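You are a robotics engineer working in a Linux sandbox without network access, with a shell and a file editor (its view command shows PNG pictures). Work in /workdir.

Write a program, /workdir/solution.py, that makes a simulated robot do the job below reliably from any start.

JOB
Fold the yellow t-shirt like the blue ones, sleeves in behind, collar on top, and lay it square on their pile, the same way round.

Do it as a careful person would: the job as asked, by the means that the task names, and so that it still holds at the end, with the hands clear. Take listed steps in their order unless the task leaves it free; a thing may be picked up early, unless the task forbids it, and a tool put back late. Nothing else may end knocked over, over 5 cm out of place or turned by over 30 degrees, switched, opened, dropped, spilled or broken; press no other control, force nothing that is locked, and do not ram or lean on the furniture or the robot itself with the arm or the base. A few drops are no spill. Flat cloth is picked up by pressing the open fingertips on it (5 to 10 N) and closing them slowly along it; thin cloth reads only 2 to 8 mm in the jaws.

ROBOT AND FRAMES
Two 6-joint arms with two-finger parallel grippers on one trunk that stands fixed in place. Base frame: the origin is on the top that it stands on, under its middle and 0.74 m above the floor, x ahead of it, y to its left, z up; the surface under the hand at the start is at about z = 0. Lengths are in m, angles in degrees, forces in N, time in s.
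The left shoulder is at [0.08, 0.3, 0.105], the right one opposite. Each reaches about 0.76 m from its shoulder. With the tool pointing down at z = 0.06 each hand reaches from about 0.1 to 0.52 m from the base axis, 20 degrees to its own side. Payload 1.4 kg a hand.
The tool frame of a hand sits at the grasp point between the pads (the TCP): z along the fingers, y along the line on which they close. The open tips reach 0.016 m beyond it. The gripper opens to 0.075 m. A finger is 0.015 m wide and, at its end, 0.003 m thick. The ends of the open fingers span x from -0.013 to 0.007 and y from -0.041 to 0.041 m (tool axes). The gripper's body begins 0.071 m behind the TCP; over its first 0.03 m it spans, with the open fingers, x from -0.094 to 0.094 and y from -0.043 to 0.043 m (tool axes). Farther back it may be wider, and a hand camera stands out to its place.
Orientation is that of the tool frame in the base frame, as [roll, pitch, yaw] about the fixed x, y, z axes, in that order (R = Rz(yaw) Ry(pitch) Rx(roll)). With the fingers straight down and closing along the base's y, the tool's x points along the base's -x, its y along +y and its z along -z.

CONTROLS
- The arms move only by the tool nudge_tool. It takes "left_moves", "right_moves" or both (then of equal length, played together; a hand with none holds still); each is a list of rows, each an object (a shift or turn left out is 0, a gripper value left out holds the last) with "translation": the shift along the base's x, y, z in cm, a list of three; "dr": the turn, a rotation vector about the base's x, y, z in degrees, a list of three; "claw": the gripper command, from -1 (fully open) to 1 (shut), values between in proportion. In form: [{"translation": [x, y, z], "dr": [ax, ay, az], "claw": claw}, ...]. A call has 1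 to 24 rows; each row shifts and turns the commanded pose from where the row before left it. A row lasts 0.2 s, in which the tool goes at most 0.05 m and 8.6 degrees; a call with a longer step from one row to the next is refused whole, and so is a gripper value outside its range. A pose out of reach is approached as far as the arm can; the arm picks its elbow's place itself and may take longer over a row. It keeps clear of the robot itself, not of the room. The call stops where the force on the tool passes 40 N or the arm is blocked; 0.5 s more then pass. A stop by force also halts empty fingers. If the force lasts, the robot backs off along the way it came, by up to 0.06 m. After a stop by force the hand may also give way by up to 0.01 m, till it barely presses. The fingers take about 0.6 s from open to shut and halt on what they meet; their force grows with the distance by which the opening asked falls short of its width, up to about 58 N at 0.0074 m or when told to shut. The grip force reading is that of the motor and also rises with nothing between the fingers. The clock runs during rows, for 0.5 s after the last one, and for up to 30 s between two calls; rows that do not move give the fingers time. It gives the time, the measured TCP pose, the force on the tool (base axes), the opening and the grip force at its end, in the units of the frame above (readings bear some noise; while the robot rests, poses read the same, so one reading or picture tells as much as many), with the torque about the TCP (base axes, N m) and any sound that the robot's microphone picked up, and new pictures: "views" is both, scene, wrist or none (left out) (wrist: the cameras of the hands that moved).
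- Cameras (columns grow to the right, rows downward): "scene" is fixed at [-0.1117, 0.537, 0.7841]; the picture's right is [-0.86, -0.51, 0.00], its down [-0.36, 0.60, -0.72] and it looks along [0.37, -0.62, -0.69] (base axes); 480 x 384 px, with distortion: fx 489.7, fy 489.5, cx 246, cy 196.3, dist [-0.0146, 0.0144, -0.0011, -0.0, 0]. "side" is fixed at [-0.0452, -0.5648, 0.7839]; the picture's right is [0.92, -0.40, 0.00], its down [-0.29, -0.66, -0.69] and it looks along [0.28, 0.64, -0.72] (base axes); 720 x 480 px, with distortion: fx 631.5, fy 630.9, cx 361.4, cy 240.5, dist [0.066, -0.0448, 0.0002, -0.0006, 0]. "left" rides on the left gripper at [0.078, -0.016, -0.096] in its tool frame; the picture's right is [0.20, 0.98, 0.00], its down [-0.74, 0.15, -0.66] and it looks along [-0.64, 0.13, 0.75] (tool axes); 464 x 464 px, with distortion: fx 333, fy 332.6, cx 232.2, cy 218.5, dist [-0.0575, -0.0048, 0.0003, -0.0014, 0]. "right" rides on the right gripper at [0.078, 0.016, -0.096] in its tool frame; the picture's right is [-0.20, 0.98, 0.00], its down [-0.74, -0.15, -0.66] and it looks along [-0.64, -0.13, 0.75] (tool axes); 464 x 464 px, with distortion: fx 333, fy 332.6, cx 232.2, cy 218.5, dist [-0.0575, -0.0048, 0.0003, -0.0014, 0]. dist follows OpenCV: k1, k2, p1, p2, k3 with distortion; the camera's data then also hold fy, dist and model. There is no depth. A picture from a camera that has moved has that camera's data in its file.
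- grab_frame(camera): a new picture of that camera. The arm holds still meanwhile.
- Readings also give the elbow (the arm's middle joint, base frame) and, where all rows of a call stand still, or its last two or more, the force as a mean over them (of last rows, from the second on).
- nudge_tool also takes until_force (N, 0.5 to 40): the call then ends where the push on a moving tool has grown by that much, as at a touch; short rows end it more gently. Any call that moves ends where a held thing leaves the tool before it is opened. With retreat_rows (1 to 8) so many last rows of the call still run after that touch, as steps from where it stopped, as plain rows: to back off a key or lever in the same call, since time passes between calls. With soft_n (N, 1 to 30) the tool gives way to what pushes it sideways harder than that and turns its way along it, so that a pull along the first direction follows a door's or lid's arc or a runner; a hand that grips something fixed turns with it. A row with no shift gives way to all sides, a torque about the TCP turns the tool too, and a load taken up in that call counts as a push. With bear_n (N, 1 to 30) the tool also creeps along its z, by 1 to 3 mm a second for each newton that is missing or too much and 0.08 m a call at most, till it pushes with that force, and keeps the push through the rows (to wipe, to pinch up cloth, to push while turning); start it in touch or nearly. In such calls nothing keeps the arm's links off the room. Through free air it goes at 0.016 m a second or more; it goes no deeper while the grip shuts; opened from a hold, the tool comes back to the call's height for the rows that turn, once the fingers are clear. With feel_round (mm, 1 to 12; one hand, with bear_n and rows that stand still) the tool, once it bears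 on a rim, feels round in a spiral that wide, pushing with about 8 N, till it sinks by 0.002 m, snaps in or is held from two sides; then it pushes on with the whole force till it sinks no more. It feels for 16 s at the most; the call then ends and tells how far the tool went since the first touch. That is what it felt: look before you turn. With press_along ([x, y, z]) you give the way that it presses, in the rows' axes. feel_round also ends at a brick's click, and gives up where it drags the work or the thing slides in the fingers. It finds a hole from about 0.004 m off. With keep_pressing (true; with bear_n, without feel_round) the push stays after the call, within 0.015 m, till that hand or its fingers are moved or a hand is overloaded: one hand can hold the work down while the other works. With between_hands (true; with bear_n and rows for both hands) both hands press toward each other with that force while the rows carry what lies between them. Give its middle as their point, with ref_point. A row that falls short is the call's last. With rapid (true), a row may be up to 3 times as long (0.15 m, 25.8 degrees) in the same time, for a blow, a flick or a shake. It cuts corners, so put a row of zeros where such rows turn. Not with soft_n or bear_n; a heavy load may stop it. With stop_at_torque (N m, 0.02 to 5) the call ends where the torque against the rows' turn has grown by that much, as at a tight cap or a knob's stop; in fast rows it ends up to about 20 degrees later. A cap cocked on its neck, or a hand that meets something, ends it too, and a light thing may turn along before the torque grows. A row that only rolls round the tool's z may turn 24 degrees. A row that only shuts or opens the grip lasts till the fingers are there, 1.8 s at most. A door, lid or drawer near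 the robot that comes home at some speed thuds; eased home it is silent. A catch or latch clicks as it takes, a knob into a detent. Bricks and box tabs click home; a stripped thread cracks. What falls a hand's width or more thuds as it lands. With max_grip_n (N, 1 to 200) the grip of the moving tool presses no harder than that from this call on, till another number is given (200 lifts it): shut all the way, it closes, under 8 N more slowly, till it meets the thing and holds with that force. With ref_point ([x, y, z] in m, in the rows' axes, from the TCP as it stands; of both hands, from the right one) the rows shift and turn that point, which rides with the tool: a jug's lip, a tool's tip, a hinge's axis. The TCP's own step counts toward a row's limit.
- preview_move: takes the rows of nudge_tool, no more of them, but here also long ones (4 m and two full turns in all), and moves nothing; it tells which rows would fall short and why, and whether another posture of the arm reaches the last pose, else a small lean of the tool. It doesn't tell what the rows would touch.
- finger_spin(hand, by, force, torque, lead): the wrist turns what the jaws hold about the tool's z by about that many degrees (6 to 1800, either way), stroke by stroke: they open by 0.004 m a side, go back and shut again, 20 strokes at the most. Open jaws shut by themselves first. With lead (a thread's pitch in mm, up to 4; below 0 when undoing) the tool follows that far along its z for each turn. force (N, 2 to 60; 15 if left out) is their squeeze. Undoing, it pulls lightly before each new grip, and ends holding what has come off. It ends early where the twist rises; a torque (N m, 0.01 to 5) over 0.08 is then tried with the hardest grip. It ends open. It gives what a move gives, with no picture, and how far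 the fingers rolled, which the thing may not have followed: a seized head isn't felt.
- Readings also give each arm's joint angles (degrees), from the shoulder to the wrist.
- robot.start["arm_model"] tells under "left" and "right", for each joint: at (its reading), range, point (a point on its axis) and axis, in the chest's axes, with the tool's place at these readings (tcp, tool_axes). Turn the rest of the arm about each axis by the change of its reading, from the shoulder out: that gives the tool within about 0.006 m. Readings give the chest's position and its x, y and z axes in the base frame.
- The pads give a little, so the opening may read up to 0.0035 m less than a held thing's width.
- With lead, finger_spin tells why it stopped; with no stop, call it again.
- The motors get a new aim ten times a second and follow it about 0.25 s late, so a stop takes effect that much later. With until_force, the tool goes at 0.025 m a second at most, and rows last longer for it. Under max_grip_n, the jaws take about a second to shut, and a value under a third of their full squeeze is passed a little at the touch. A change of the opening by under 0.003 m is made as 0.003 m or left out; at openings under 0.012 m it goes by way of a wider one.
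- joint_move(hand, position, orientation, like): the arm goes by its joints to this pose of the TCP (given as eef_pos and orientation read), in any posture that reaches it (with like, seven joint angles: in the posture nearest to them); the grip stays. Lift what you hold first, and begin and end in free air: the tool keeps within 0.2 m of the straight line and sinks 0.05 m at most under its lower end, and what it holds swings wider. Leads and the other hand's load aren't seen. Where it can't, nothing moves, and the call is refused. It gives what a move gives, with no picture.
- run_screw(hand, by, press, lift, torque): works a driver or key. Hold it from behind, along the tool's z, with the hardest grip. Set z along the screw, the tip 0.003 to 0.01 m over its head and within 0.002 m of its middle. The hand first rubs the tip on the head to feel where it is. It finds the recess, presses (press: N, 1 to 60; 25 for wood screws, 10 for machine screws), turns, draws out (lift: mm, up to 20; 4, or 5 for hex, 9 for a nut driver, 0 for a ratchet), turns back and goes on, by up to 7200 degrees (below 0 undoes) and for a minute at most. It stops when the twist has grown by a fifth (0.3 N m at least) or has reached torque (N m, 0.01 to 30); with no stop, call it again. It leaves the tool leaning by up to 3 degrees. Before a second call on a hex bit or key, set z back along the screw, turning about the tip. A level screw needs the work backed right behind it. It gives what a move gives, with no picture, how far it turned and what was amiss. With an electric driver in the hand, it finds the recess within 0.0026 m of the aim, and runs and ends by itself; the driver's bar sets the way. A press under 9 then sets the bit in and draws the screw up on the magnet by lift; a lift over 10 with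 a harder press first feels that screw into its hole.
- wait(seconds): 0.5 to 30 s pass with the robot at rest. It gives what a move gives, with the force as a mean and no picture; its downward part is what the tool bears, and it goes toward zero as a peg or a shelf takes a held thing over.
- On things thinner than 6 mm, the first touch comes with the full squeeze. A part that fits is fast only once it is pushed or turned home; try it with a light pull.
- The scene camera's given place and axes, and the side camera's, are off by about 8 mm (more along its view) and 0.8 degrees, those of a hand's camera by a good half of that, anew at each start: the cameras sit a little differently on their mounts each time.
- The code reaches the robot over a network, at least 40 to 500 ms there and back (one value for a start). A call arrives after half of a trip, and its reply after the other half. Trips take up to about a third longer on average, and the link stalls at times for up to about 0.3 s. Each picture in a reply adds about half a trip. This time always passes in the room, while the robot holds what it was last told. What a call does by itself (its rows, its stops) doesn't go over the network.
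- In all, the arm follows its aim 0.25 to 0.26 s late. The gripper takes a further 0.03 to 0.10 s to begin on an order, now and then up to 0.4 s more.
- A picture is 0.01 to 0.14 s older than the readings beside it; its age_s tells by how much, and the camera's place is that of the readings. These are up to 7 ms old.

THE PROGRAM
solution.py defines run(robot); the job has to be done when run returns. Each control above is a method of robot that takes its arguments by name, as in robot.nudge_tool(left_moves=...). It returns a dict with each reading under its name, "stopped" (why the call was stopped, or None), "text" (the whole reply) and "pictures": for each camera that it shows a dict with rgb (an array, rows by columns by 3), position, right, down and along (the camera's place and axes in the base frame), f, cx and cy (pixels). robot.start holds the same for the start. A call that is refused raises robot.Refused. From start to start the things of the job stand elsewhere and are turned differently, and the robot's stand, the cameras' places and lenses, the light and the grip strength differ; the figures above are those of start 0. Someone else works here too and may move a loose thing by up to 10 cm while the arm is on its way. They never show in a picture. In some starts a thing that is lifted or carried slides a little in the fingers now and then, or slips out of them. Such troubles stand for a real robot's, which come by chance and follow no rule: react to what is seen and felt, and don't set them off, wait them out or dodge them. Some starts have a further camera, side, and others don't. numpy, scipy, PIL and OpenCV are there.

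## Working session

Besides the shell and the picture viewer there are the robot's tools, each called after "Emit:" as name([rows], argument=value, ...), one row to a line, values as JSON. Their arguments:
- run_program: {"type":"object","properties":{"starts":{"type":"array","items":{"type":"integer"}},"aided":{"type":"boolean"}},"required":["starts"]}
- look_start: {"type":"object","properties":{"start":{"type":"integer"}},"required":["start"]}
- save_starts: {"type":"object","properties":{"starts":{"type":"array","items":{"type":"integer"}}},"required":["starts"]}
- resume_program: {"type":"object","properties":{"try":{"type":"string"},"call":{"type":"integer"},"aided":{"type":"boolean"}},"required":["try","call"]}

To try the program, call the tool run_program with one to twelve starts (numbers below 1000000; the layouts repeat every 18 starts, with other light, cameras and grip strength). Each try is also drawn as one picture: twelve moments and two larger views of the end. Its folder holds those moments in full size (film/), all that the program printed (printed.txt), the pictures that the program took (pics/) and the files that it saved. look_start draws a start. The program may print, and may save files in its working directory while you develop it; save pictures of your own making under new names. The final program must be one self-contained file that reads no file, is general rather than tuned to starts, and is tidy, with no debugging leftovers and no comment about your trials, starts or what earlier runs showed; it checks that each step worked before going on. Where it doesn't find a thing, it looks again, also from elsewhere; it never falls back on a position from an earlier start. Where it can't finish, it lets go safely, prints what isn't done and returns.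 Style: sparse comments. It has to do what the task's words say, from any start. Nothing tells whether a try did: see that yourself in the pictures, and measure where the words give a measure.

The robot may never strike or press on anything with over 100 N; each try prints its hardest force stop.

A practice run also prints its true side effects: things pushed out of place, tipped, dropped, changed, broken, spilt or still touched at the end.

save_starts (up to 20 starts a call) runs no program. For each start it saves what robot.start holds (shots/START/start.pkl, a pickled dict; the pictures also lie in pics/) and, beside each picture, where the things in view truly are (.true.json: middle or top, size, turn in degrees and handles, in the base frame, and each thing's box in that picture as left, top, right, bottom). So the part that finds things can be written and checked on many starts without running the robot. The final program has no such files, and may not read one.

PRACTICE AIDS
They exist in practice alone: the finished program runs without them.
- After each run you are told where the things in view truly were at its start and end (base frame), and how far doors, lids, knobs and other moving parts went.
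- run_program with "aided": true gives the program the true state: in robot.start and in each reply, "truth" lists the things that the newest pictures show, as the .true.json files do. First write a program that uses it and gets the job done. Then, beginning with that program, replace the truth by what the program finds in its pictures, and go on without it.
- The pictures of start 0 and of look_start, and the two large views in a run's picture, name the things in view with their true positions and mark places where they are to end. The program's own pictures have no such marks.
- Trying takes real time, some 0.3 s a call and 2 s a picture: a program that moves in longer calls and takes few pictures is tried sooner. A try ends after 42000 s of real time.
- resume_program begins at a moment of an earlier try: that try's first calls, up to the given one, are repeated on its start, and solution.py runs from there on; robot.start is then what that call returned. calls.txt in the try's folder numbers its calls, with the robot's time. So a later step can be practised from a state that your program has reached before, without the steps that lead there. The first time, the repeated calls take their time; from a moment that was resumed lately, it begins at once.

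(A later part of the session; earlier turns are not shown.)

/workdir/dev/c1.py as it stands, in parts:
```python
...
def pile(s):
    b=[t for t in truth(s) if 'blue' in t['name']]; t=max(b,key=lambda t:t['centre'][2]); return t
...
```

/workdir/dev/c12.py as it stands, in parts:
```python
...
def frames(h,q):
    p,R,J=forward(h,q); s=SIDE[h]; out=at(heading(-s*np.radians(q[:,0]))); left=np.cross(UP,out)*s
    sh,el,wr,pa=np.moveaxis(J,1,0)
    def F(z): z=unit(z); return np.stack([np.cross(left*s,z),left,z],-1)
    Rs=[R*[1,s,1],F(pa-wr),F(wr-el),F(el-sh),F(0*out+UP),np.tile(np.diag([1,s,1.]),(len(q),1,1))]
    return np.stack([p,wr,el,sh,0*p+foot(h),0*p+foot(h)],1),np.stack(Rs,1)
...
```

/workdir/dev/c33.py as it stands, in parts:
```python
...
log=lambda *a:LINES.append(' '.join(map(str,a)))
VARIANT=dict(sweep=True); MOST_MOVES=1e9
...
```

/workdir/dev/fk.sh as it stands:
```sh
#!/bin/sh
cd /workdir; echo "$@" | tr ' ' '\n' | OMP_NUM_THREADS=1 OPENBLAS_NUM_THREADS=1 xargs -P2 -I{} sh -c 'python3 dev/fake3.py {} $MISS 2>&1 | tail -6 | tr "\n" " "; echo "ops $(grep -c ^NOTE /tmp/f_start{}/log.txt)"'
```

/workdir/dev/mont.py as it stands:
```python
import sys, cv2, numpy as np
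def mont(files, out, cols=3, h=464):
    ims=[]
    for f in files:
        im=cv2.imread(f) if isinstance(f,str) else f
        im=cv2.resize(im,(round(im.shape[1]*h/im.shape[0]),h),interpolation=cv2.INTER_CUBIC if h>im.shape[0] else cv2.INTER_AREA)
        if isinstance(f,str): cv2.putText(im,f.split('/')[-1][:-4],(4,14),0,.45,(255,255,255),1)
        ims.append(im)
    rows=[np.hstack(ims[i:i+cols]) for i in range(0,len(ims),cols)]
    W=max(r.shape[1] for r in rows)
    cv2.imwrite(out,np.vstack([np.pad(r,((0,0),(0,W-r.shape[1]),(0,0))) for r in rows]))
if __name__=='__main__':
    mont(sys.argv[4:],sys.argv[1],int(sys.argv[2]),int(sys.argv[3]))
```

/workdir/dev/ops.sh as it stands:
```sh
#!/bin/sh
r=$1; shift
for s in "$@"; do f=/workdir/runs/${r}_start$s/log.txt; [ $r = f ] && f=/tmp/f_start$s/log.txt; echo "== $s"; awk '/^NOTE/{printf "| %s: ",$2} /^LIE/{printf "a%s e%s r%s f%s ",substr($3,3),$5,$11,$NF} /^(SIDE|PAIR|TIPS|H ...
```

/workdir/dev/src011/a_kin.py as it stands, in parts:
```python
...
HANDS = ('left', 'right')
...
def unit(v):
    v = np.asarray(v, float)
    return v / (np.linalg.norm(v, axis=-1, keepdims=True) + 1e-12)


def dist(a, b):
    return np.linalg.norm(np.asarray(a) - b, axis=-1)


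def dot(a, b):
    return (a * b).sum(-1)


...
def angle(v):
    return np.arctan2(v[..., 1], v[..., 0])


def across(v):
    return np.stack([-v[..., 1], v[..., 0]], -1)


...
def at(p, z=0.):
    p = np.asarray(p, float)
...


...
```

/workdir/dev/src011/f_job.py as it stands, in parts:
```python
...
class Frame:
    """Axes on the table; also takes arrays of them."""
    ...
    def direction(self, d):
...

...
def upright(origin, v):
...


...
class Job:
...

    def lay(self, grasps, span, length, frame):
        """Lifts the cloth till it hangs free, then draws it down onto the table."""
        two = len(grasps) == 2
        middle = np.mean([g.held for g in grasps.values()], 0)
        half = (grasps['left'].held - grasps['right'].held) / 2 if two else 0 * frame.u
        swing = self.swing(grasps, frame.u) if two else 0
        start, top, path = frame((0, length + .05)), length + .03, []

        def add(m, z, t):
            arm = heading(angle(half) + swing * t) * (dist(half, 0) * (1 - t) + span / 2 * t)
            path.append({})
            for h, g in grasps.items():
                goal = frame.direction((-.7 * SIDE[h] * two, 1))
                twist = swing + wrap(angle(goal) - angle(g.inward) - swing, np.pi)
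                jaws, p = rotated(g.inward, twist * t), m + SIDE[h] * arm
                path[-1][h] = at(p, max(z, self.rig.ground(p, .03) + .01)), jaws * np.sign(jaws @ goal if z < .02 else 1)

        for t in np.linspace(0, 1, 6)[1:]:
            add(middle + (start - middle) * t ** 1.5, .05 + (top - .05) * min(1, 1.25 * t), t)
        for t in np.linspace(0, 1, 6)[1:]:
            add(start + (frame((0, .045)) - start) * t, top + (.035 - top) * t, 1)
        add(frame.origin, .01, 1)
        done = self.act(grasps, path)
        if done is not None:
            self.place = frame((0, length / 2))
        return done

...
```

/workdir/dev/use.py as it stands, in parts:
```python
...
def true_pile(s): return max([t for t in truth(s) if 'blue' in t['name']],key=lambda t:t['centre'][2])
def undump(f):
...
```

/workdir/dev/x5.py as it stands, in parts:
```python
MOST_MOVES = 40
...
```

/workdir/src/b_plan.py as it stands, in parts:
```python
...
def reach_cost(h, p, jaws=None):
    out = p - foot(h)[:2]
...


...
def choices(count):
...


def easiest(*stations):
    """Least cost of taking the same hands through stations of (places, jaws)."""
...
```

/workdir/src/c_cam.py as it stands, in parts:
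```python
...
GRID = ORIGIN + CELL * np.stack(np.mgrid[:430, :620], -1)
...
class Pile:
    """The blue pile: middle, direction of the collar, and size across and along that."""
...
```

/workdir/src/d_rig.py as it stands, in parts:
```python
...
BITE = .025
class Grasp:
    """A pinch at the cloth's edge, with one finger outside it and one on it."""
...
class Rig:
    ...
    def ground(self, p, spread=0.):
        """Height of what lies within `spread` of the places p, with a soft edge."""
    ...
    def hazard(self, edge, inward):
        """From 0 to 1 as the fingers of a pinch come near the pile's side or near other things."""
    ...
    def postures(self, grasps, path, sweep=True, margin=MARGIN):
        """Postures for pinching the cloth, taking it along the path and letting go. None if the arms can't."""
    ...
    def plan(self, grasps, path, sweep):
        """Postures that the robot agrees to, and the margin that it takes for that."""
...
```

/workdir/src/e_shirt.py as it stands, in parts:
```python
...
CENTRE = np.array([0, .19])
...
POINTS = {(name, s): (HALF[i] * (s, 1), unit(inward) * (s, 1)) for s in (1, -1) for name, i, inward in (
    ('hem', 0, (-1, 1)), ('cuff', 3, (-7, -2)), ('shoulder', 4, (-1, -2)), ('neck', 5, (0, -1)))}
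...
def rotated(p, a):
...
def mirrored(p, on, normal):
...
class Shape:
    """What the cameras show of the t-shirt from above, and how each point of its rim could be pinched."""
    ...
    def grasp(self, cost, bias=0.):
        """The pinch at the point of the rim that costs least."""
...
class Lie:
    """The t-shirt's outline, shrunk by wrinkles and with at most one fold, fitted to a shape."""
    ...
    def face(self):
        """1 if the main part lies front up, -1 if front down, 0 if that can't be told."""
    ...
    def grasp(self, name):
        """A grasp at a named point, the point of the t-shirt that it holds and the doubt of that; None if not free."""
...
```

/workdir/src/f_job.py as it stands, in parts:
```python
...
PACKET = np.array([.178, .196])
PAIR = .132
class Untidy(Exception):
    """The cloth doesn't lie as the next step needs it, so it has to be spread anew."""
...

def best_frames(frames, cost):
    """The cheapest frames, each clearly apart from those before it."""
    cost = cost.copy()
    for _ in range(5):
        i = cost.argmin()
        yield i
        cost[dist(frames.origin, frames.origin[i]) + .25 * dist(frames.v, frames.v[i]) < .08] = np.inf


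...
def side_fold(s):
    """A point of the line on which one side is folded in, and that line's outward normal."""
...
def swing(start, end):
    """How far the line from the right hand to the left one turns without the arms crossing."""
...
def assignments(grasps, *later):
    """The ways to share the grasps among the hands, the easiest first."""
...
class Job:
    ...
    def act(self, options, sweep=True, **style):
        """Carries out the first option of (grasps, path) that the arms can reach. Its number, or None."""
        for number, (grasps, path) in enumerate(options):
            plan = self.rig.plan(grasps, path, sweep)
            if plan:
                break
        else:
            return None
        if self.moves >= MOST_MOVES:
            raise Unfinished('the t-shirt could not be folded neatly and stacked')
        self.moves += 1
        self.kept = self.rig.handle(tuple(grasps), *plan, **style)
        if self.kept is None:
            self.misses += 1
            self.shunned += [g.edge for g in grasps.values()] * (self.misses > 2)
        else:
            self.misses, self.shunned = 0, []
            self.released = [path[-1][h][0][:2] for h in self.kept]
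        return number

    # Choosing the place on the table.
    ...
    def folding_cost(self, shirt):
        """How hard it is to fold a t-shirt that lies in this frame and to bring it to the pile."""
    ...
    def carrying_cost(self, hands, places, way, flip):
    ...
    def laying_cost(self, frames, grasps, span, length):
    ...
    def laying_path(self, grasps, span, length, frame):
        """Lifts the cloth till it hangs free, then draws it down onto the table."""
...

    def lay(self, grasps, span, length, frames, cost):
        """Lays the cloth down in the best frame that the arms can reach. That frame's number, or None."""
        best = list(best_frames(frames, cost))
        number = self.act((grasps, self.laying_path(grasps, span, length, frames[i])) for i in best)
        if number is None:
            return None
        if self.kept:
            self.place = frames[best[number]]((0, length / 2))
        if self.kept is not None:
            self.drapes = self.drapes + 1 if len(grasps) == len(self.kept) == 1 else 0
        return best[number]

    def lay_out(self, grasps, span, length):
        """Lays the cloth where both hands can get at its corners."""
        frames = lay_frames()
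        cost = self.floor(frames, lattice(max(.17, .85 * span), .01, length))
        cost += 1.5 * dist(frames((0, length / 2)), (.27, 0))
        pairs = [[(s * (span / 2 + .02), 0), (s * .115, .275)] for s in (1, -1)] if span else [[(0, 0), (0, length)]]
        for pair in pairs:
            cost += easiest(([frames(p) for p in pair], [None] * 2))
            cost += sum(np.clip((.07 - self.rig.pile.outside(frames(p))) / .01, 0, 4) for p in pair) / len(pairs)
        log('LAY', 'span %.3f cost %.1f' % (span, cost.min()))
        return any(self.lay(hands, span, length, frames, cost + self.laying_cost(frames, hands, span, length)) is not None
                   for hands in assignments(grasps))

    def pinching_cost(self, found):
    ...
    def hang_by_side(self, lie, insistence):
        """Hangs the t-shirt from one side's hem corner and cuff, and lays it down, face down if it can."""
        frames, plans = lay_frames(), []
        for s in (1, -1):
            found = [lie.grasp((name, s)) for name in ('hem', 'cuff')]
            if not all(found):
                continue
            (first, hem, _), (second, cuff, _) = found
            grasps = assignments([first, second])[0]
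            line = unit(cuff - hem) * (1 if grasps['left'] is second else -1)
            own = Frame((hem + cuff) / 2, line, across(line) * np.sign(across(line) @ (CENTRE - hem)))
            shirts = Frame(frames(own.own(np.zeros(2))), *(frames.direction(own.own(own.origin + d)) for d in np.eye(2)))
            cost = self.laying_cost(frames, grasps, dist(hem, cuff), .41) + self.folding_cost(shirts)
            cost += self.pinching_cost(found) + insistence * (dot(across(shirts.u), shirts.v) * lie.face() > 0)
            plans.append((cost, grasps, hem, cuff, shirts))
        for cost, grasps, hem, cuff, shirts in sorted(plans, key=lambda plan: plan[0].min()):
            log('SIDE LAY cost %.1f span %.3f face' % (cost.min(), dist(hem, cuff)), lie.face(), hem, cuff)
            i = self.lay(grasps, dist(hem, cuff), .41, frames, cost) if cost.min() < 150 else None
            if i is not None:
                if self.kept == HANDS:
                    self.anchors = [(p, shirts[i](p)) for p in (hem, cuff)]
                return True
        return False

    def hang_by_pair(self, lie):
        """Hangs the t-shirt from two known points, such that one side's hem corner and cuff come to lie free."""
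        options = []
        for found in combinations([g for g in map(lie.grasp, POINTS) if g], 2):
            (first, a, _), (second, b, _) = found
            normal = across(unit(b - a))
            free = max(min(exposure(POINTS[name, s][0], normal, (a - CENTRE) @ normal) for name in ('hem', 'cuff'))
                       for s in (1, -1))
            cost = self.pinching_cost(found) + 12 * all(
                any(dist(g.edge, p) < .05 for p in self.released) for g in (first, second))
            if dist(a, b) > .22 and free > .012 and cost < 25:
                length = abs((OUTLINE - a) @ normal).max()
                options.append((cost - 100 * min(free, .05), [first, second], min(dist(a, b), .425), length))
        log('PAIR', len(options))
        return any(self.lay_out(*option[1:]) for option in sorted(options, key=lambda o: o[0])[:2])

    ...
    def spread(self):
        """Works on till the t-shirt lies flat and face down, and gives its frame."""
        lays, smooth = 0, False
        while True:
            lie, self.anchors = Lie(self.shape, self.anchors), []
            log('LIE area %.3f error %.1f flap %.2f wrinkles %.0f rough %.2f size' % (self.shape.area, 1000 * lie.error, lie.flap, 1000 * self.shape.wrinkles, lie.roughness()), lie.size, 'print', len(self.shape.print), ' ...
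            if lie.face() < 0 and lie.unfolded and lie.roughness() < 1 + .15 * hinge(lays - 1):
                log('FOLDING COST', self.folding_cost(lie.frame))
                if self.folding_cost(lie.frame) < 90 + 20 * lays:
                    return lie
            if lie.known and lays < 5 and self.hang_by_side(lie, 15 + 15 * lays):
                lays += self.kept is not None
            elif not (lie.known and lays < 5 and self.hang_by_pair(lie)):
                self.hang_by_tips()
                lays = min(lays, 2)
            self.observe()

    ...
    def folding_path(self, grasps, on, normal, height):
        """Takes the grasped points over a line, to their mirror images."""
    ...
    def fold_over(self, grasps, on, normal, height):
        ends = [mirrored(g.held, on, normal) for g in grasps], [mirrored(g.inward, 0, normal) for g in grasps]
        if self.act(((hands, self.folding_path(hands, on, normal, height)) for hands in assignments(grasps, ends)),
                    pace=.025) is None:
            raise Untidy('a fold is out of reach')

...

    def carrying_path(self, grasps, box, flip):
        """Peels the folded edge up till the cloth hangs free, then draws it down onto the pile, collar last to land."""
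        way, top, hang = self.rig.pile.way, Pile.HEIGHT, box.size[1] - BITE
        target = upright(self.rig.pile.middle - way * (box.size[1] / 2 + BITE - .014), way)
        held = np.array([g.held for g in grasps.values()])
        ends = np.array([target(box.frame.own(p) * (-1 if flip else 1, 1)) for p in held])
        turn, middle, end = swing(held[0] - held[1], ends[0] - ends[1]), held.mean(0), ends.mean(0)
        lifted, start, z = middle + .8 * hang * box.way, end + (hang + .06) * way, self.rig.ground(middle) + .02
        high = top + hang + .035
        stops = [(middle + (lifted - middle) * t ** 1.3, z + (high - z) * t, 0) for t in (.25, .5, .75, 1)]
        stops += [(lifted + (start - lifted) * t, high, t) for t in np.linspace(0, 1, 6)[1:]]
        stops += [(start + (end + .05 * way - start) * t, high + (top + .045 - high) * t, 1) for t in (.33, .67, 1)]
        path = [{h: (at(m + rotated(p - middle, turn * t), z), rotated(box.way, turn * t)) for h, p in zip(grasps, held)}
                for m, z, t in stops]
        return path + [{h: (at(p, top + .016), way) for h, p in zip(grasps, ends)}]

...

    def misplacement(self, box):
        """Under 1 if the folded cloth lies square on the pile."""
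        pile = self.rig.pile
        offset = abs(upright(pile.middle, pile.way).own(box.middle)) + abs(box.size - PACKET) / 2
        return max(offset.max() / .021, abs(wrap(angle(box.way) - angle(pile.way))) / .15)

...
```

```bash
cd /workdir; python3 - <<'E'
p='src/f_job.py'; s=open(p).read()
a=s.index("    def lay(self"); b=s.index("    def lay_out(")
s=s[:a]+'''    def lay(self, grasps, span, length, frame):
        """Lays the cloth down in this frame, if the arms can reach."""
        if not self.act([(grasps, self.laying_path(grasps, span, length, frame))]):
            return False
        if self.kept:
            self.place = frame((0, length / 2))
        if self.kept is not None:
            self.drapes = self.drapes + 1 if len(grasps) == len(self.kept) == 1 else 0
        return True

'''+s[b:]
s=s.replace('''        return any(self.lay(hands, span, length, frames, cost + self.laying_cost(frames, hands, span, length)) is not None
                   for hands in assignments(grasps))
''','''        return any(self.lay(hands, span, length, frames[i]) for hands in assignments(grasps)
                   for i in best_frames(frames, cost + self.laying_cost(frames, hands, span, length), 25))
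''')
s=s.replace('''def best_frames(frames, cost):
    """The cheapest frames, each clearly apart from those before it."""
    cost = cost.copy()
    for _ in range(5):
        i = cost.argmin()
        yield i
''','''def best_frames(frames, cost, within):
    """The cheapest frames, each clearly apart from those before it."""
    limit, cost = cost.min() + within, cost.copy()
    for _ in range(5):
        i = cost.argmin()
        if cost[i] < limit:
            yield i
''')
a=s.index("            grasps = assignments([first, second])[0]"); b=s.index("    def hang_by_pair(")
s=s[:a]+'''            for awkward, grasps in zip((0, 12), assignments([first, second])):
                line = unit(cuff - hem) * (1 if grasps['left'] is second else -1)
                own = Frame((hem + cuff) / 2, line, across(line) * np.sign(across(line) @ (CENTRE - hem)))
                shirts = Frame(frames(own.own(np.zeros(2))), *(frames.direction(d) for d in np.c_[own.u, own.v]))
                cost = self.laying_cost(frames, grasps, dist(hem, cuff), .41) + self.folding_cost(shirts) + awkward
                cost += self.pinching_cost(found) + insistence * (dot(across(shirts.u), shirts.v) * lie.face() > 0)
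                plans += [(cost[i], grasps, hem, cuff, frames[i], shirts[i]) for i in best_frames(frames, cost, 60)]
        for cost, grasps, hem, cuff, frame, shirt in sorted(plans, key=lambda plan: plan[0])[:8]:
            log('SIDE LAY cost %.1f span %.3f face' % (cost, dist(hem, cuff)), lie.face(), hem, cuff, 'then', -np.sign(across(shirt.u) @ shirt.v) * lie.face() * -1)
            if cost < 160 and self.can_stack(shirt) and self.lay(grasps, dist(hem, cuff), .41, frame):
                if self.kept == HANDS:
                    self.anchors = [(p, shirt(p)) for p in (hem, cuff)]
                return True
        return False

'''+s[b:]
s=s.replace('''        """Carries out the first option of (grasps, path) that the arms can reach. Its number, or None."""
        for number, (grasps, path) in enumerate(options):
''','''        """Carries out the first option of (grasps, path) that the arms can reach, if there is one."""
        for grasps, path in options:
''').replace('''        else:
            return None
        if self.moves >= MOST_MOVES''','''        else:
            return False
        if self.moves >= MOST_MOVES''').replace("        return number\n","        return True\n")
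s=s.replace('''        if self.act(((hands, self.folding_path(hands, on, normal, height)) for hands in assignments(grasps, ends)),
                    pace=.025) is None:
''','''        options = ((hands, self.folding_path(hands, on, normal, height)) for hands in assignments(grasps, ends))
        if not self.act(options, pace=.025):
''')
s=s.replace("if self.folding_cost(lie.frame) < 90 + 20 * lays:","if self.folding_cost(lie.frame) < 90 + 20 * lays and self.can_stack(lie.frame):")
a=s.index("    def carrying_path("); b=s.index("    def misplacement(")
s=s[:a]+'''    def carrying_path(self, grasps, packet, length, flip):
        """Peels the folded edge up till the cloth hangs free, then draws it down onto the pile, collar last to land."""
        way, top, hang = self.rig.pile.way, Pile.HEIGHT, length - BITE
        target = upright(self.rig.pile.middle - way * (length / 2 + BITE - .014), way)
        held = np.array([g.held for g in grasps.values()])
        ends = np.array([target(packet.own(p) * (-1 if flip else 1, 1)) for p in held])
        turn, middle, end = swing(held[0] - held[1], ends[0] - ends[1]), held.mean(0), ends.mean(0)
        lifted, start, z = middle + .8 * hang * packet.v, end + (hang + .06) * way, self.rig.ground(middle) + .02
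        high = top + hang + .035
        stops = [(middle + (lifted - middle) * t ** 1.3, z + (high - z) * t, 0) for t in (.25, .5, .75, 1)]
        stops += [(lifted + (start - lifted) * t, high, t) for t in np.linspace(0, 1, 6)[1:]]
        stops += [(start + (end + .05 * way - start) * t, high + (top + .045 - high) * t, 1) for t in (.33, .67, 1)]
        path = [{h: (at(m + rotated(p - middle, turn * t), z), rotated(packet.v, turn * t)) for h, p in zip(grasps, held)}
                for m, z, t in stops]
        return path + [{h: (at(p, top + .016), way) for h, p in zip(grasps, ends)}]

    def carrying_options(self, grasps, packet, length, flip):
        for hands in sorted(choices(2), key=lambda c: self.carrying_cost(c, [g.held for g in grasps], packet.v, flip)):
            shared = {h: grasps[hands.index(h)] for h in HANDS}
            yield shared, self.carrying_path(shared, packet, length, flip)

    def can_stack(self, shirt):
        """Whether the t-shirt could be brought to the pile after being folded where it lies in this frame."""
        packet = upright(shirt((0, .175)), shirt.v)
        grasps = [Grasp(packet((s * .07, 0)), shirt.v) for s in (1, -1)]
        return any(self.rig.postures(*option) is not None
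                   for option in self.carrying_options(grasps, packet, PACKET[1], True))

    def carry(self, box):
        grasps = box.grasps(np.clip(box.size[0] - .036, PAIR, .15))
        log('CARRY', not self.shape.printed)
        if not self.act(self.carrying_options(grasps, box.frame, box.size[1], not self.shape.printed), VARIANT['sweep'],
                        pace=.025, turn_back=True):
            raise Untidy('the pile is out of reach from here')
        return self.kept == HANDS

'''+s[b:]
open(p,'w').write(s)
E
export OMP_NUM_THREADS=1 OPENBLAS_NUM_THREADS=1; (python3 dev/c33.py 0 1 2 3 4 5 6 7 8 > /tmp/a.txt 2>&1 &  python3 dev/c33.py 9 10 11 12 13 14 15 16 17 > /tmp/b.txt 2>&1; wait); cat /tmp/a.txt /tmp/b.txt; ./mk2.sh dev/x5.py; timeout 400 dev/fk.sh 1 4 7 16 14 13 6 8; dev/ops.sh f 1 4 7 16 14 13 6 8
```

```text
L 0 L 1 L 2 L 3 L 4 L 5 L 6     carry-147/20 FAIL  540 c.007 1 t.00 j15 m.014@18 s.013 ;  1258 c-.079 1 t.04 j114 m.009@6 s.006 (5s)
L 7 L 8     half-117/33 ok  210 c.010 1 t.03 j31 m.001@18 s.001 (1s)
    again ok  464 c.002 1 t.05 j23 m.002@31 s.001 (2s)
L 9     carry-147/24 ok  733 c.000 1 t.02 j61 m.003@12 s.004 (4s)
L 10     again ok  1273 c.011 1 t.03 j42 m.007@2 s.001 ;  508 c.005 1 t.02 j34 m.005@0 s.002 (3s)
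L 11     carry-57/32 ok  331 c.002 1 t.00 j16 m.002@22 s.001 (3s)
L 12 L 13     carry63/23 ok  204 c.003 1 t.02 j20 m.004@32 s.001 (2s)
    carry-57/24 FAIL  499 c-.013 1 t.03 j51 m.003@32 s.002 ;  900 c-.036 1 t.00 j64 m.022@28 s.015 (5s)
L 14     carry33/60 FAIL  708 c-.010 1 t.02 j36 m.009@32 s.002 ;  2648 c-.039 1 t.00 j82 m.086@22 s.062 (5s)
    carry-133/72 FAIL  217 c-.004 1 t.00 j17 m.018@31 s.003 ;  2881 c-.055 1 t.01 j99 m.085@22 s.060 (3s)
L 15 L 16     again ok  245 c.003 1 t.01 j12 m.002@0 s.001 (1s)
L 17     again ok  331 c.000 1 t.01 j15 m.004@5 s.002 (2s)
done 10 START 4 clock 334 cpu 62 u [-0.083  0.106] v [-0.107  0.116] collar [0.013 0.081] up 1.0 top True ops 11
FAKE tight 372 0.003 10 13 [ 23  57  45  38  82   2  44  45  72  38 116  49] ['left', 'right'] done 12 START 1 clock 395 cpu 75 u [-0.063  0.127] v [-0.099  0.104] collar [0.036 0.068] up 1.0 top True ops 13
done 8 START 16 clock 285 cpu 45 u [-0.068  0.134] v [-0.129  0.106] collar [0.044 0.066] up 1.0 top True ops 9
done 11 START 7 clock 385 cpu 71 u [-0.085  0.104] v [-0.108  0.117] collar [0.011 0.081] up 1.0 top True ops 12
done 8 START 13 clock 281 cpu 44 u [-0.088  0.105] v [-0.11  0.12] collar [0.007 0.082] up 1.0 top True ops 9
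done 8 START 6 clock 293 cpu 42 u [-0.087  0.108] v [-0.109  0.118] collar [0.015 0.081] up 1.0 top True ops 9
done 7 START 8 clock 266 cpu 44 u [-0.095  0.105] v [-0.115  0.121] collar [0.009 0.083] up 1.0 top True ops 8
== 1
| 0: a031 e22.9 r8.16 f0 | 1: a037 e18.6 r8.16 f0 TIPS span0.425 | 2: a075 e1.8 r8.16 f0 SIDE | 3: (plans 2) a119 e2.2 r0.26 f1 SIDE | 4: (plans 2) a119 e2.0 r0.24 f1 SIDE | 5: (plans 2) a119 e2.1 r0.24 f1 SIDE | 6: (plans 2) a119 e2.1 r0.24 f1 SIDE | 7: (plans 2) a117 e2.6 r0.31 f-1 FOLD | 8: (plans 2) FOLD | 9: BOX 0.176 0.402 filled 1.00 jut 0.010 wrinkles 0 HALF | 10: BOX 0.176 0.207 filled 1.00 jut 0.007 wrinkles 0 CARRY | 11: ON PILE  0.017 -0.005 0.193 0.175 turn -2 filled 0.99 jut 0.006 wrinkles 2 rough 0.87 mis 1.18 print -0.008  0.037 CARRY | 12: ON PILE -0.01  -0.004 0.178 0.176 turn 2 filled 1.00 jut 0.009 wrinkles 2 rough 0.82 mis 0.66 print -0.001  0.037 
== 4
| 0: a031 e23.1 r8.16 f0 | 1: a035 e18.7 r7.42 f0 TIPS span0.422 | 2: a089 e1.6 r3.53 f0 SIDE | 3: (plans 2) a117 e2.0 r0.37 f1 SIDE | 4: (plans 2) a120 e2.0 r0.23 f1 SIDE | 5: (plans 2) a120 e2.3 r0.27 f1 SIDE | 6: (plans 2) a118 e3.2 r0.38 f-1 FOLD | 7: (plans 2) FOLD | 8: BOX 0.177 0.392 filled 0.99 jut 0.009 wrinkles 0 HALF | 9: BOX 0.179 0.208 filled 1.00 jut 0.007 wrinkles 0 CARRY | 10: ON PILE  0.015 -0.001 0.19 0.2  turn 5 filled 1.00 jut 0.010 wrinkles 1 rough 0.67 mis 0.97 print -0.013  0.059 
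== 7
| 0: a031 e23.2 r7.79 f0 | 1: a037 e19.1 r8.35 f0 TIPS span0.425 | 2: a087 e1.5 r3.90 f0 SIDE | 3: (plans 2) a118 e3.3 r0.39 f1 SIDE | 4: (plans 2) a119 e2.3 r0.27 f-1 SIDE | 5: (plans 2) a118 e3.0 r0.37 f1 SIDE | 6: (plans 3) a118 e2.3 r0.27 f-1 SIDE | 7: (plans 2) a117 e2.9 r0.56 f-1 FOLD | 8: (plans 2) FOLD | 9: BOX 0.175 0.39  filled 0.99 jut 0.009 wrinkles 0 HALF | 10: BOX 0.18  0.207 filled 1.00 jut 0.007 wrinkles 0 CARRY | 11: ON PILE  0.008 -0.001 0.17 0.2  turn 1 filled 1.00 jut 0.006 wrinkles 2 rough 0.41 mis 0.54 print -0.001  0.057 
== 16
| 0: a031 e23.0 r7.79 f0 | 1: a037 e18.7 r6.86 f0 TIPS span0.425 | 2: a074 e1.6 r5.94 f0 SIDE | 3: (plans 2) a120 e2.1 r0.25 f-1 FOLD | 4: (plans 2) FOLD | 5: BOX 0.178 0.374 filled 1.00 jut 0.008 wrinkles 0 HALF | 6: BOX 0.177 0.213 filled 1.00 jut 0.006 wrinkles 0 CARRY | 7: ON PILE 0.017 0.003 0.195 0.203 turn -3 filled 0.99 jut 0.008 wrinkles 2 rough 0.73 mis 1.23 print -0.011  0.063 CARRY | 8: ON PILE -0.011 -0.004 0.178 0.204 turn 3 filled 1.00 jut 0.007 wrinkles 2 rough 0.48 mis 0.53 print -0.003  0.063 
== 14
| 0: a031 e23.2 r8.16 f0 | 1: a036 e18.7 r6.80 f0 TIPS span0.425 | 2: a090 e1.6 r4.27 f0 SIDE SIDE SIDE SIDE SIDE PAIR span0.263 | 3: (plans 11) a111 e1.9 r1.11 f1 SIDE SIDE SIDE SIDE SIDE SIDE SIDE SIDE PAIR span0.419 | 4: (plans 17) a085 e1.5 r4.64 f0 SIDE SIDE SIDE SIDE SIDE PAIR span0.263 | 5: (plans 11) a111 e1.9 r1.11 f1 SIDE SIDE SIDE SIDE SIDE SIDE SIDE SIDE PAIR span0.419 | 6: (plans 17) a085 e1.5 r4.82 f0 SIDE SIDE SIDE SIDE SIDE PAIR span0.262 | 7: (plans 11) a111 e1.9 r1.11 f1 SIDE SIDE SIDE SIDE SIDE SIDE SIDE SIDE PAIR span0.419 | 8: (plans 17) a085 e1.5 r4.82 f0 SIDE SIDE SIDE SIDE SIDE PAIR span0.262 | 9: (plans 11) a111 e1.9 r1.11 f1 SIDE SIDE 
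== 13
| 0: a031 e22.7 r7.26 f0 | 1: a037 e18.7 r8.16 f0 TIPS span0.425 | 2: a075 e1.6 r5.57 f0 SIDE | 3: (plans 2) a119 e2.4 r0.28 f1 SIDE | 4: (plans 2) a118 e2.9 r0.35 f-1 FOLD | 5: (plans 2) FOLD | 6: BOX 0.176 0.376 filled 1.00 jut 0.010 wrinkles 0 HALF | 7: BOX 0.177 0.22  filled 0.99 jut 0.011 wrinkles 0 CARRY | 8: ON PILE  0.005 -0.004 0.171 0.208 turn -4 filled 1.00 jut 0.006 wrinkles 2 rough 0.50 mis 0.45 print -0.003  0.066 
== 6
| 0: a031 e22.9 r8.16 f0 | 1: a036 e18.8 r8.35 f0 TIPS span0.425 | 2: a088 e1.5 r3.90 f1 SIDE | 3: (plans 2) a119 e2.7 r0.32 f-1 SIDE | 4: (plans 2) a120 e2.0 r0.23 f-1 FOLD | 5: (plans 2) FOLD | 6: BOX 0.178 0.38  filled 1.00 jut 0.018 wrinkles 0 HALF | 7: BOX 0.18  0.212 filled 0.99 jut 0.014 wrinkles 0 CARRY | 8: ON PILE  0.011 -0.001 0.177 0.203 turn 0 filled 1.00 jut 0.007 wrinkles 2 rough 0.48 mis 0.57 print -0.003  0.063 
== 8
| 0: a031 e23.3 r8.35 f0 | 1: a034 e18.6 r6.99 f0 TIPS span0.423 | 2: a080 e1.7 r5.57 f1 SIDE | 3: (plans 2) a119 e2.4 r0.28 f-1 FOLD | 4: (plans 2) FOLD | 5: BOX 0.178 0.372 filled 1.00 jut 0.006 wrinkles 0 HALF | 6: BOX 0.179 0.208 filled 1.01 jut 0.008 wrinkles 0 CARRY | 7: ON PILE 0.011 0.007 0.178 0.206 turn 2 filled 1.00 jut 0.007 wrinkles 1 rough 0.46 mis 0.58 print 0.001 0.065 
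```

```bash
cd /workdir; pkill -f fake3; grep -E "^(SIDE|FOLDING|LIE|ON PILE)" /tmp/f_start1/log.txt | cut -c1-170; echo; grep -E "^(SIDE|FOLDING|LIE|ON PILE)" /tmp/f_start7/log.txt | cut -c1-170; echo;  grep -E "^(SIDE|FOLDING|LIE|plan)" /tmp/f_start14/log.txt | head -32| sed 's/array//g; s/{.*}//' | cut -c1-150; python3 dev/c13.py 1 7 14 6 16 4
```

```text
LIE area 0.031 error 22.9 flap 0.57 wrinkles 0 rough 8.16 size [0.951 0.794] print 0 face 0
LIE area 0.037 error 18.6 flap 0.57 wrinkles 0 rough 8.16 size [0.961 0.99 ] print 0 face 0
LIE area 0.075 error 1.8 flap 0.57 wrinkles 0 rough 8.16 size [0.996 0.998] print 0 face 0
SIDE LAY cost 26.6 span 0.276 face 0 [-0.121  0.015] [-0.204  0.278] then 0.0
LIE area 0.119 error 2.2 flap 0.00 wrinkles 1 rough 0.26 size [0.993 0.994] print 322 face 1
SIDE LAY cost 56.9 span 0.273 face 1 [-0.116  0.02 ] [-0.2   0.28] then 1.0
LIE area 0.119 error 2.0 flap 0.00 wrinkles 1 rough 0.24 size [0.997 0.995] print 339 face 1
SIDE LAY cost 71.6 span 0.273 face 1 [-0.124  0.018] [-0.19   0.283] then 1.0
LIE area 0.119 error 2.1 flap 0.00 wrinkles 1 rough 0.24 size [0.997 0.997] print 303 face 1
SIDE LAY cost 87.0 span 0.272 face 1 [-0.118  0.021] [-0.202  0.28 ] then 1.0
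LIE area 0.119 error 2.1 flap 0.00 wrinkles 1 rough 0.24 size [0.995 0.995] print 303 face 1
SIDE LAY cost 87.5 span 0.269 face 1 [0.126 0.018] [0.199 0.277] then -1.0
LIE area 0.117 error 2.6 flap 0.01 wrinkles 0 rough 0.31 size [0.996 0.991] print 0 face -1
FOLDING COST 49.27911042623407
ON PILE [ 0.017 -0.005] [0.193 0.175] turn -2 filled 0.99 jut 0.006 wrinkles 2 rough 0.87 mis 1.18 print [-0.008  0.037]
ON PILE [-0.01  -0.004] [0.178 0.176] turn 2 filled 1.00 jut 0.009 wrinkles 2 rough 0.82 mis 0.66 print [-0.001  0.037]

LIE area 0.031 error 23.2 flap 0.55 wrinkles 0 rough 7.79 size [0.967 0.794] print 0 face 0
LIE area 0.037 error 19.1 flap 0.58 wrinkles 0 rough 8.35 size [0.949 0.992] print 0 face 0
LIE area 0.087 error 1.5 flap 0.27 wrinkles 0 rough 3.90 size [0.999 1.   ] print 0 face 0
SIDE LAY cost 45.1 span 0.268 face 0 [0.128 0.021] [0.203 0.279] then 0.0
LIE area 0.118 error 3.3 flap 0.03 wrinkles 1 rough 0.39 size [0.992 0.996] print 321 face 1
SIDE LAY cost 40.5 span 0.273 face 1 [-0.123  0.019] [-0.204  0.279] then -1.0
LIE area 0.119 error 2.3 flap 0.01 wrinkles 0 rough 0.27 size [0.991 0.994] print 0 face -1
FOLDING COST 192.07670543275557
SIDE LAY cost 72.2 span 0.273 face -1 [-0.126  0.018] [-0.203  0.28 ] then 1.0
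LIE area 0.118 error 3.0 flap 0.03 wrinkles 1 rough 0.37 size [0.994 0.997] print 317 face 1
SIDE LAY cost 28.3 span 0.269 face 1 [-0.123  0.019] [-0.201  0.276] then -1.0
LIE area 0.118 error 2.3 flap 0.01 wrinkles 0 rough 0.27 size [0.992 0.997] print 0 face -1
FOLDING COST 184.17995058134187
SIDE LAY cost 90.2 span 0.274 face -1 [0.117 0.021] [0.189 0.286] then -1.0
LIE area 0.117 error 2.9 flap 0.04 wrinkles 0 rough 0.56 size [0.989 0.989] print 0 face -1
FOLDING COST 68.44561555904673
ON PILE [ 0.008 -0.001] [0.17 0.2 ] turn 1 filled 1.00 jut 0.006 wrinkles 2 rough 0.41 mis 0.54 print [-0.001  0.057]

LIE area 0.031 error 23.2 flap 0.57 wrinkles 0 rough 8.16 size [0.951 0.8  ] print 0 face 0
plan  margin 0.012 cost 32 clear 0.043 1 tilt 0.00 jump 17 miss 0.001 at 14 strain 0.000
LIE area 0.036 error 18.7 flap 0.44 wrinkles 0 rough 6.80 size [0.953 0.983] print 0 face 0
plan  margin 0.012 cost 33 clear 0.012 1 tilt 0.00 jump 15 miss 0.000 at 27 strain 0.000
LIE area 0.090 error 1.6 flap 0.30 wrinkles 0 rough 4.27 size [0.998 0.996] print 0 face 0
SIDE LAY cost 22.3 span 0.271 face 0 [-0.126  0.019] [-0.203  0.278] then 0.0
plan  margin 0.012 cost 810 clear -0.014 1 tilt 0.00 jump 26 miss 0.074 at 22 strain 0.026
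plan  margin 0.012 cost 1961 clear 0.004 1 tilt 0.03 jump 21 miss 0.122 at 22 strain 0.021
SIDE LAY cost 28.1 span 0.271 face 0 [-0.126  0.019] [-0.203  0.278] then 0.0
plan  margin 0.012 cost 1790 clear 0.007 1 tilt 0.00 jump 25 miss 0.122 at 22 strain 0.022
plan  margin 0.012 cost 1054 clear -0.012 1 tilt 0.02 jump 32 miss 0.073 at 22 strain 0.023
SIDE LAY cost 28.5 span 0.271 face 0 [-0.126  0.019] [-0.203  0.278] then 0.0
plan  margin 0.012 cost 1021 clear -0.030 1 tilt 0.00 jump 30 miss 0.075 at 22 strain 0.025
plan  margin 0.012 cost 1882 clear 0.002 1 tilt 0.02 jump 22 miss 0.122 at 22 strain 0.019
SIDE LAY cost 29.4 span 0.271 face 0 [-0.126  0.019] [-0.203  0.278] then 0.0
plan  margin 0.012 cost 1767 clear 0.006 1 tilt 0.00 jump 25 miss 0.122 at 22 strain 0.018
plan  margin 0.012 cost 858 clear -0.008 1 tilt 0.02 jump 26 miss 0.074 at 22 strain 0.027
SIDE LAY cost 33.3 span 0.271 face 0 [-0.126  0.019] [-0.203  0.278] then 0.0
plan  margin 0.012 cost 1791 clear 0.006 1 tilt 0.01 jump 24 miss 0.122 at 22 strain 0.018
plan  margin 0.012 cost 1031 clear -0.025 1 tilt 0.01 jump 36 miss 0.074 at 22 strain 0.022
plan  margin 0.012 cost 65 clear 0.028 1 tilt 0.00 jump 18 miss 0.001 at 14 strain 0.000
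LIE area 0.111 error 1.9 flap 0.08 wrinkles 0 rough 1.11 size [0.992 0.997] print 319 face 1
SIDE LAY cost 29.8 span 0.261 face 1 [0.125 0.019] [0.2   0.268] then -1.0
plan  margin 0.012 cost 2011 clear 0.006 1 tilt 0.02 jump 21 miss 0.123 at 22 strain 0.018
plan  margin 0.012 cost 1024 clear 0.006 1 tilt 0.00 jump 33 miss 0.076 at 22 strain 0.027
SIDE LAY cost 34.0 span 0.261 face 1 [0.125 0.019] [0.2   0.268] then -1.0
plan  margin 0.012 cost 1952 clear 0.006 1 tilt 0.01 jump 24 miss 0.123 at 22 strain 0.018
plan  margin 0.012 cost 1084 clear -0.003 1 tilt 0.00 jump 41 miss 0.074 at 22 strain 0.035
SIDE LAY cost 34.1 span 0.261 face 1 [0.125 0.019] [0.2   0.268] then -1.0
plan  margin 0.012 cost 1817 clear 0.008 1 tilt 0.00 jump 23 miss 0.122 at 22 strain 0.018
plan  margin 0.012 cost 1465 clear -0.015 1 tilt 0.04 jump 42 miss 0.072 at 22 strain 0.028
SIDE LAY cost 36.7 span 0.261 face 1 [0.125 0.019] [0.2   0.268] then -1.0
1  15+20 29+49 12+18 41+43
7  13+20 11+67 15+26 7+63
14  14+71 11+72 24+35 4+60
6  19+20 7+33 12+20 22+30
16  12+9 4+66 16+19 39+35
4  14+30 33+54 12+27 27+67
```

View /workdir/v/a.png

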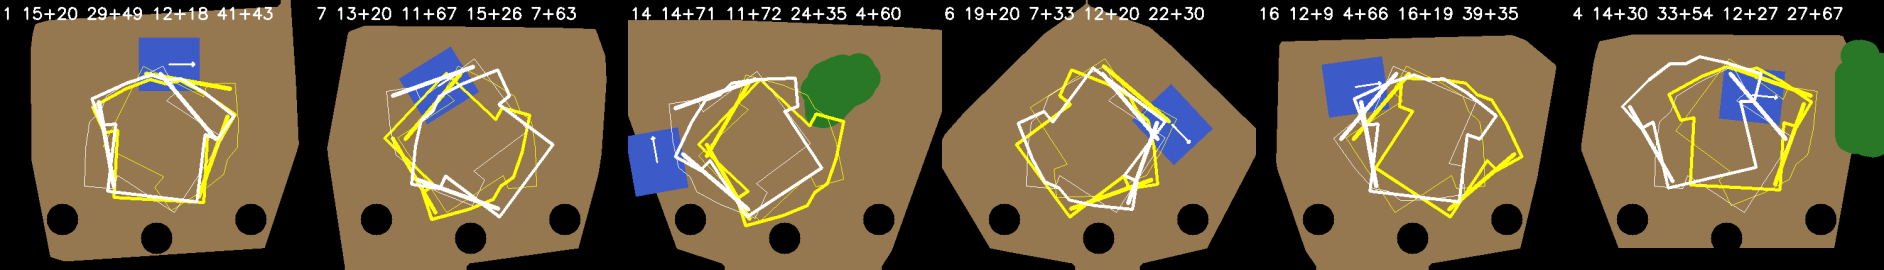

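```bash
cd /workdir; cat > dev/c34.py <<'E'
exec(open('/workdir/dev/use.py').read())
log=lambda *a:None
for st,n in ((7,4),(7,6),(1,3),(4,3)):
    rig,V,d=undump(f'/tmp/f_start{st}/step{n}.pkl'); job=Job.__new__(Job); job.rig=rig; job.released=d['released']; job.shunned=[]
    job.shape=Shape(rig,V); lie=Lie(job.shape,d['anchors']); shirt=lie.frame; self=job
    print(st,n,shirt(CENTRE),np.degrees(angle(shirt.v)),'anchors',[shirt.own(p) for _,p in d['anchors']],[a for a,_ in d['anchors']],'total',job.folding_cost(shirt))
    for s in (1,-1):
        ends = [POINTS[name, s][0] - (s * BITE, 0) for name in ('hem', 'cuff')]
        print('  side',s,[shirt(p) for p in ends],[[float(reach_cost(h,shirt(p),shirt.u).round()) for p in ends] for h in HANDS],easiest(([shirt(p) for p in ends], [shirt.u] * 2)),easiest(([shirt(mirrored(p, *side_fold(s))) for p in ends], [shirt.u] * 2)))
        found = [lie.grasp((name, s)) for name in ('hem', 'cuff')]
        print('     lay',all(found) and (job.pinching_cost(found),[(g.held,[float(reach_cost(h,g.held,g.inward).round()) for h in HANDS],rig.hazard(g.edge,g.inward)) for g,_,_ in found]))
    pairs = [[shirt((s * PAIR / 2, v)) for s in (1, -1)] for v in (.01, .34, .19)]
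    print('  half',[easiest((pair, [shirt.v] * 2)) for pair in pairs],pairs[0],'carry',[self.carrying_cost(hands, pairs[2], shirt.v, True) for hands in choices(2)])
E
python3 dev/c34.py | sed 's/array//g; s/np.float64//g'
```

```text
7 4 [ 0.336 -0.021] -63.40938829787085 anchors [([0.136, 0.016]), ([0.214, 0.277])] [([-0.123,  0.019]), ([-0.204,  0.279])] total 192.07670543275557
  side 1 [([0.145, 0.096]), ([ 0.197, -0.197])] [[0.0, 0.0], [0.0, 0.0]] 0.25 0.0
     lay ((6.111111111111112), [(([0.155, 0.079]), [0.0, 0.0], (0.0)), (([ 0.202, -0.188]), [0.0, 0.0], (0.0))])
  side -1 [([0.356, 0.202]), ([ 0.56 , -0.015])] [[0.0, 1.0], [1.0, 5.0]] 5.141204364074259 0.0
     lay ((3.745116392731925), [(([0.371, 0.19 ]), [0.0, 2.0], (0.0)), (([ 0.555, -0.01 ]), [1.0, 1.0], (0.16338106507071623))])
  half [(0.29654465868459856), (6.380183774036788), (0.07747730433772003)] [([0.196, 0.111]), ([0.314, 0.17 ])] carry [(176.3535931390265), (167.18774399295032)]
7 6 [ 0.332 -0.013] -65.09311401196067 anchors [([0.132, 0.012]), ([0.202, 0.272])] [([-0.123,  0.019]), ([-0.201,  0.276])] total 184.17995058134187
  side 1 [([0.145, 0.109]), ([ 0.188, -0.185])] [[0.0, 0.0], [0.0, 0.0]] 0.25 0.0
     lay ((7.487103422941819), [(([0.156, 0.091]), [0.0, 0.0], (0.0)), (([ 0.204, -0.178]), [0.0, 0.0], (0.0))])
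  side -1 [([0.359, 0.209]), ([ 0.556, -0.014])] [[0.0, 1.0], [2.0, 1.0]] 0.9252545730479989 0.0
     lay ((9.082313194906167), [(([0.37 , 0.196]), [0.0, 3.0], (0.0)), (([ 0.554, -0.005]), [1.0, 1.0], (0.5191941852156657))])
  half [(0.453049577910159), (5.651171194152848), (0.06371172917017927)] [([0.196, 0.122]), ([0.316, 0.178])] carry [(164.2417249741061), (168.59498791151782)]
1 3 [0.312 0.097] 31.893577072232482 anchors [([-0.131,  0.012]), ([-0.217,  0.275])] [([-0.121,  0.015]), ([-0.204,  0.278])] total 19.32578146182382
  side 1 [([ 0.213, -0.104]), ([ 0.499, -0.025])] [[0.0, 1.0], [0.0, 0.0]] 0.5652545730479989 0.0
     lay False
  side -1 [([0.088, 0.097]), ([0.285, 0.319])] [[1.0, 0.0], [1.0, 22.0]] 1.1601385564681146 0.8144558191717653
     lay ((6.00359653908874), [(([0.107, 0.104]), [0.0, 0.0], (0.0)), (([0.282, 0.311]), [0.0, 19.0], (0.0))])
  half [(0.5506161760792171), (6.197339480786404), (0.0003479900709977923)] [([ 0.194, -0.054]), ([0.124, 0.058])] carry [(89.83657713583968), (1.7346957874684414)]
4 3 [0.33  0.047] 54.29961762290483 anchors [([0.127, 0.001]), ([0.19 , 0.245])] [([0.127, 0.02 ]), ([0.192, 0.264])] total 35.59774723384995
  side 1 [([ 0.315, -0.176]), ([0.551, 0.006])] [[1.0, 2.0], [0.0, 1.0]] 2.3744004166711816 0.0
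     lay ((17.11784260798955), [(([ 0.322, -0.157]), [0.0, 0.0], (0.0)), (([0.524, 0.039]), [0.0, 1.0], (0.04219058719488224))])
  side -1 [([ 0.124, -0.039]), ([0.221, 0.242])] [[1.0, 0.0], [1.0, 0.0]] 1.5451079946412272 0.0
     lay ((1.4306288752114311), [(([ 0.129, -0.021]), [1.0, 1.0], (0.0)), (([0.218, 0.235]), [0.0, 0.0], (0.0))])
  half [(6.758607127573843e-05), (14.128146979304606), (0.011590571909902484)] [([ 0.279, -0.138]), ([ 0.172, -0.061])] carry [(43.39248358592892), (0.26250758033732)]
```

```bash
cd /workdir; python3 - <<'E'
exec(open('/workdir/dev/use.py').read())
rig,V,d=undump('/tmp/f_start14/step2.pkl'); print(d['pile'],true_pile(14)['centre'],true_pile(14)['yaw'])
rig,V,d=undump(glob.glob('/workdir/runs/01[23]_start14/*.pkl')[0]); print(d['pile'],np.ptp(GRID[rig.table],axis=0),GRID[rig.table].min(0),GRID[rig.table].max(0))
E
grep PILE /tmp/f_start14/log.txt | head -3
```

```text
(array([0.244, 0.417]), array([-0.225,  0.974]), array([0.184, 0.146])) [0.243, 0.407, 0.03] -80.0
(array([0.234, 0.408]), array([0.98 , 0.199]), array([0.165, 0.176])) [0.794 1.162] [-0.1   -0.556] [0.694 0.606]
```

Emit:
look_start(start=14)

```text
clock: 0.0
left_eef_pos: [0.3977, 0.2948, 0.116]
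left_orientation: [-179.5, -0.5, -179.9]
left_wrist_force: [0.4, 0.4, -0.4]
left_torque: [0.01, -0.01, -0.04]
left_opening: 0.075
left_grip_force: 0.2
left_joint angles: [0.5, 25.1, 0.0, 76.0, 79.4, 89.5, 0.7]
left_elbow: [0.1917, 0.299, 0.3442]
right_eef_pos: [0.3986, -0.2952, 0.1211]
right_orientation: [179.4, -1.2, 179.9]
right_wrist_force: [0.3, 0.5, -1.3]
right_torque: [0.04, -0.02, -0.01]
right_opening: 0.075
right_grip_force: 0.0
right_joint angles: [0.4, 26.0, 0.0, 73.6, 81.5, 89.4, 0.5]
right_elbow: [0.1959, -0.2988, 0.3421]
chest position: [-0.0, -0.0001, 0.1049]
chest axes: [[1.0, 0.0, 0.0], [0.0, 1.0, 0.0], [0.0, 0.0, 1.0]]
pictures: runs/015_start14/pics/000_scene.png, runs/015_start14/pics/000_right.png, runs/015_start14/pics/000_left.png, runs/015_start14/pics/000_side.png
```

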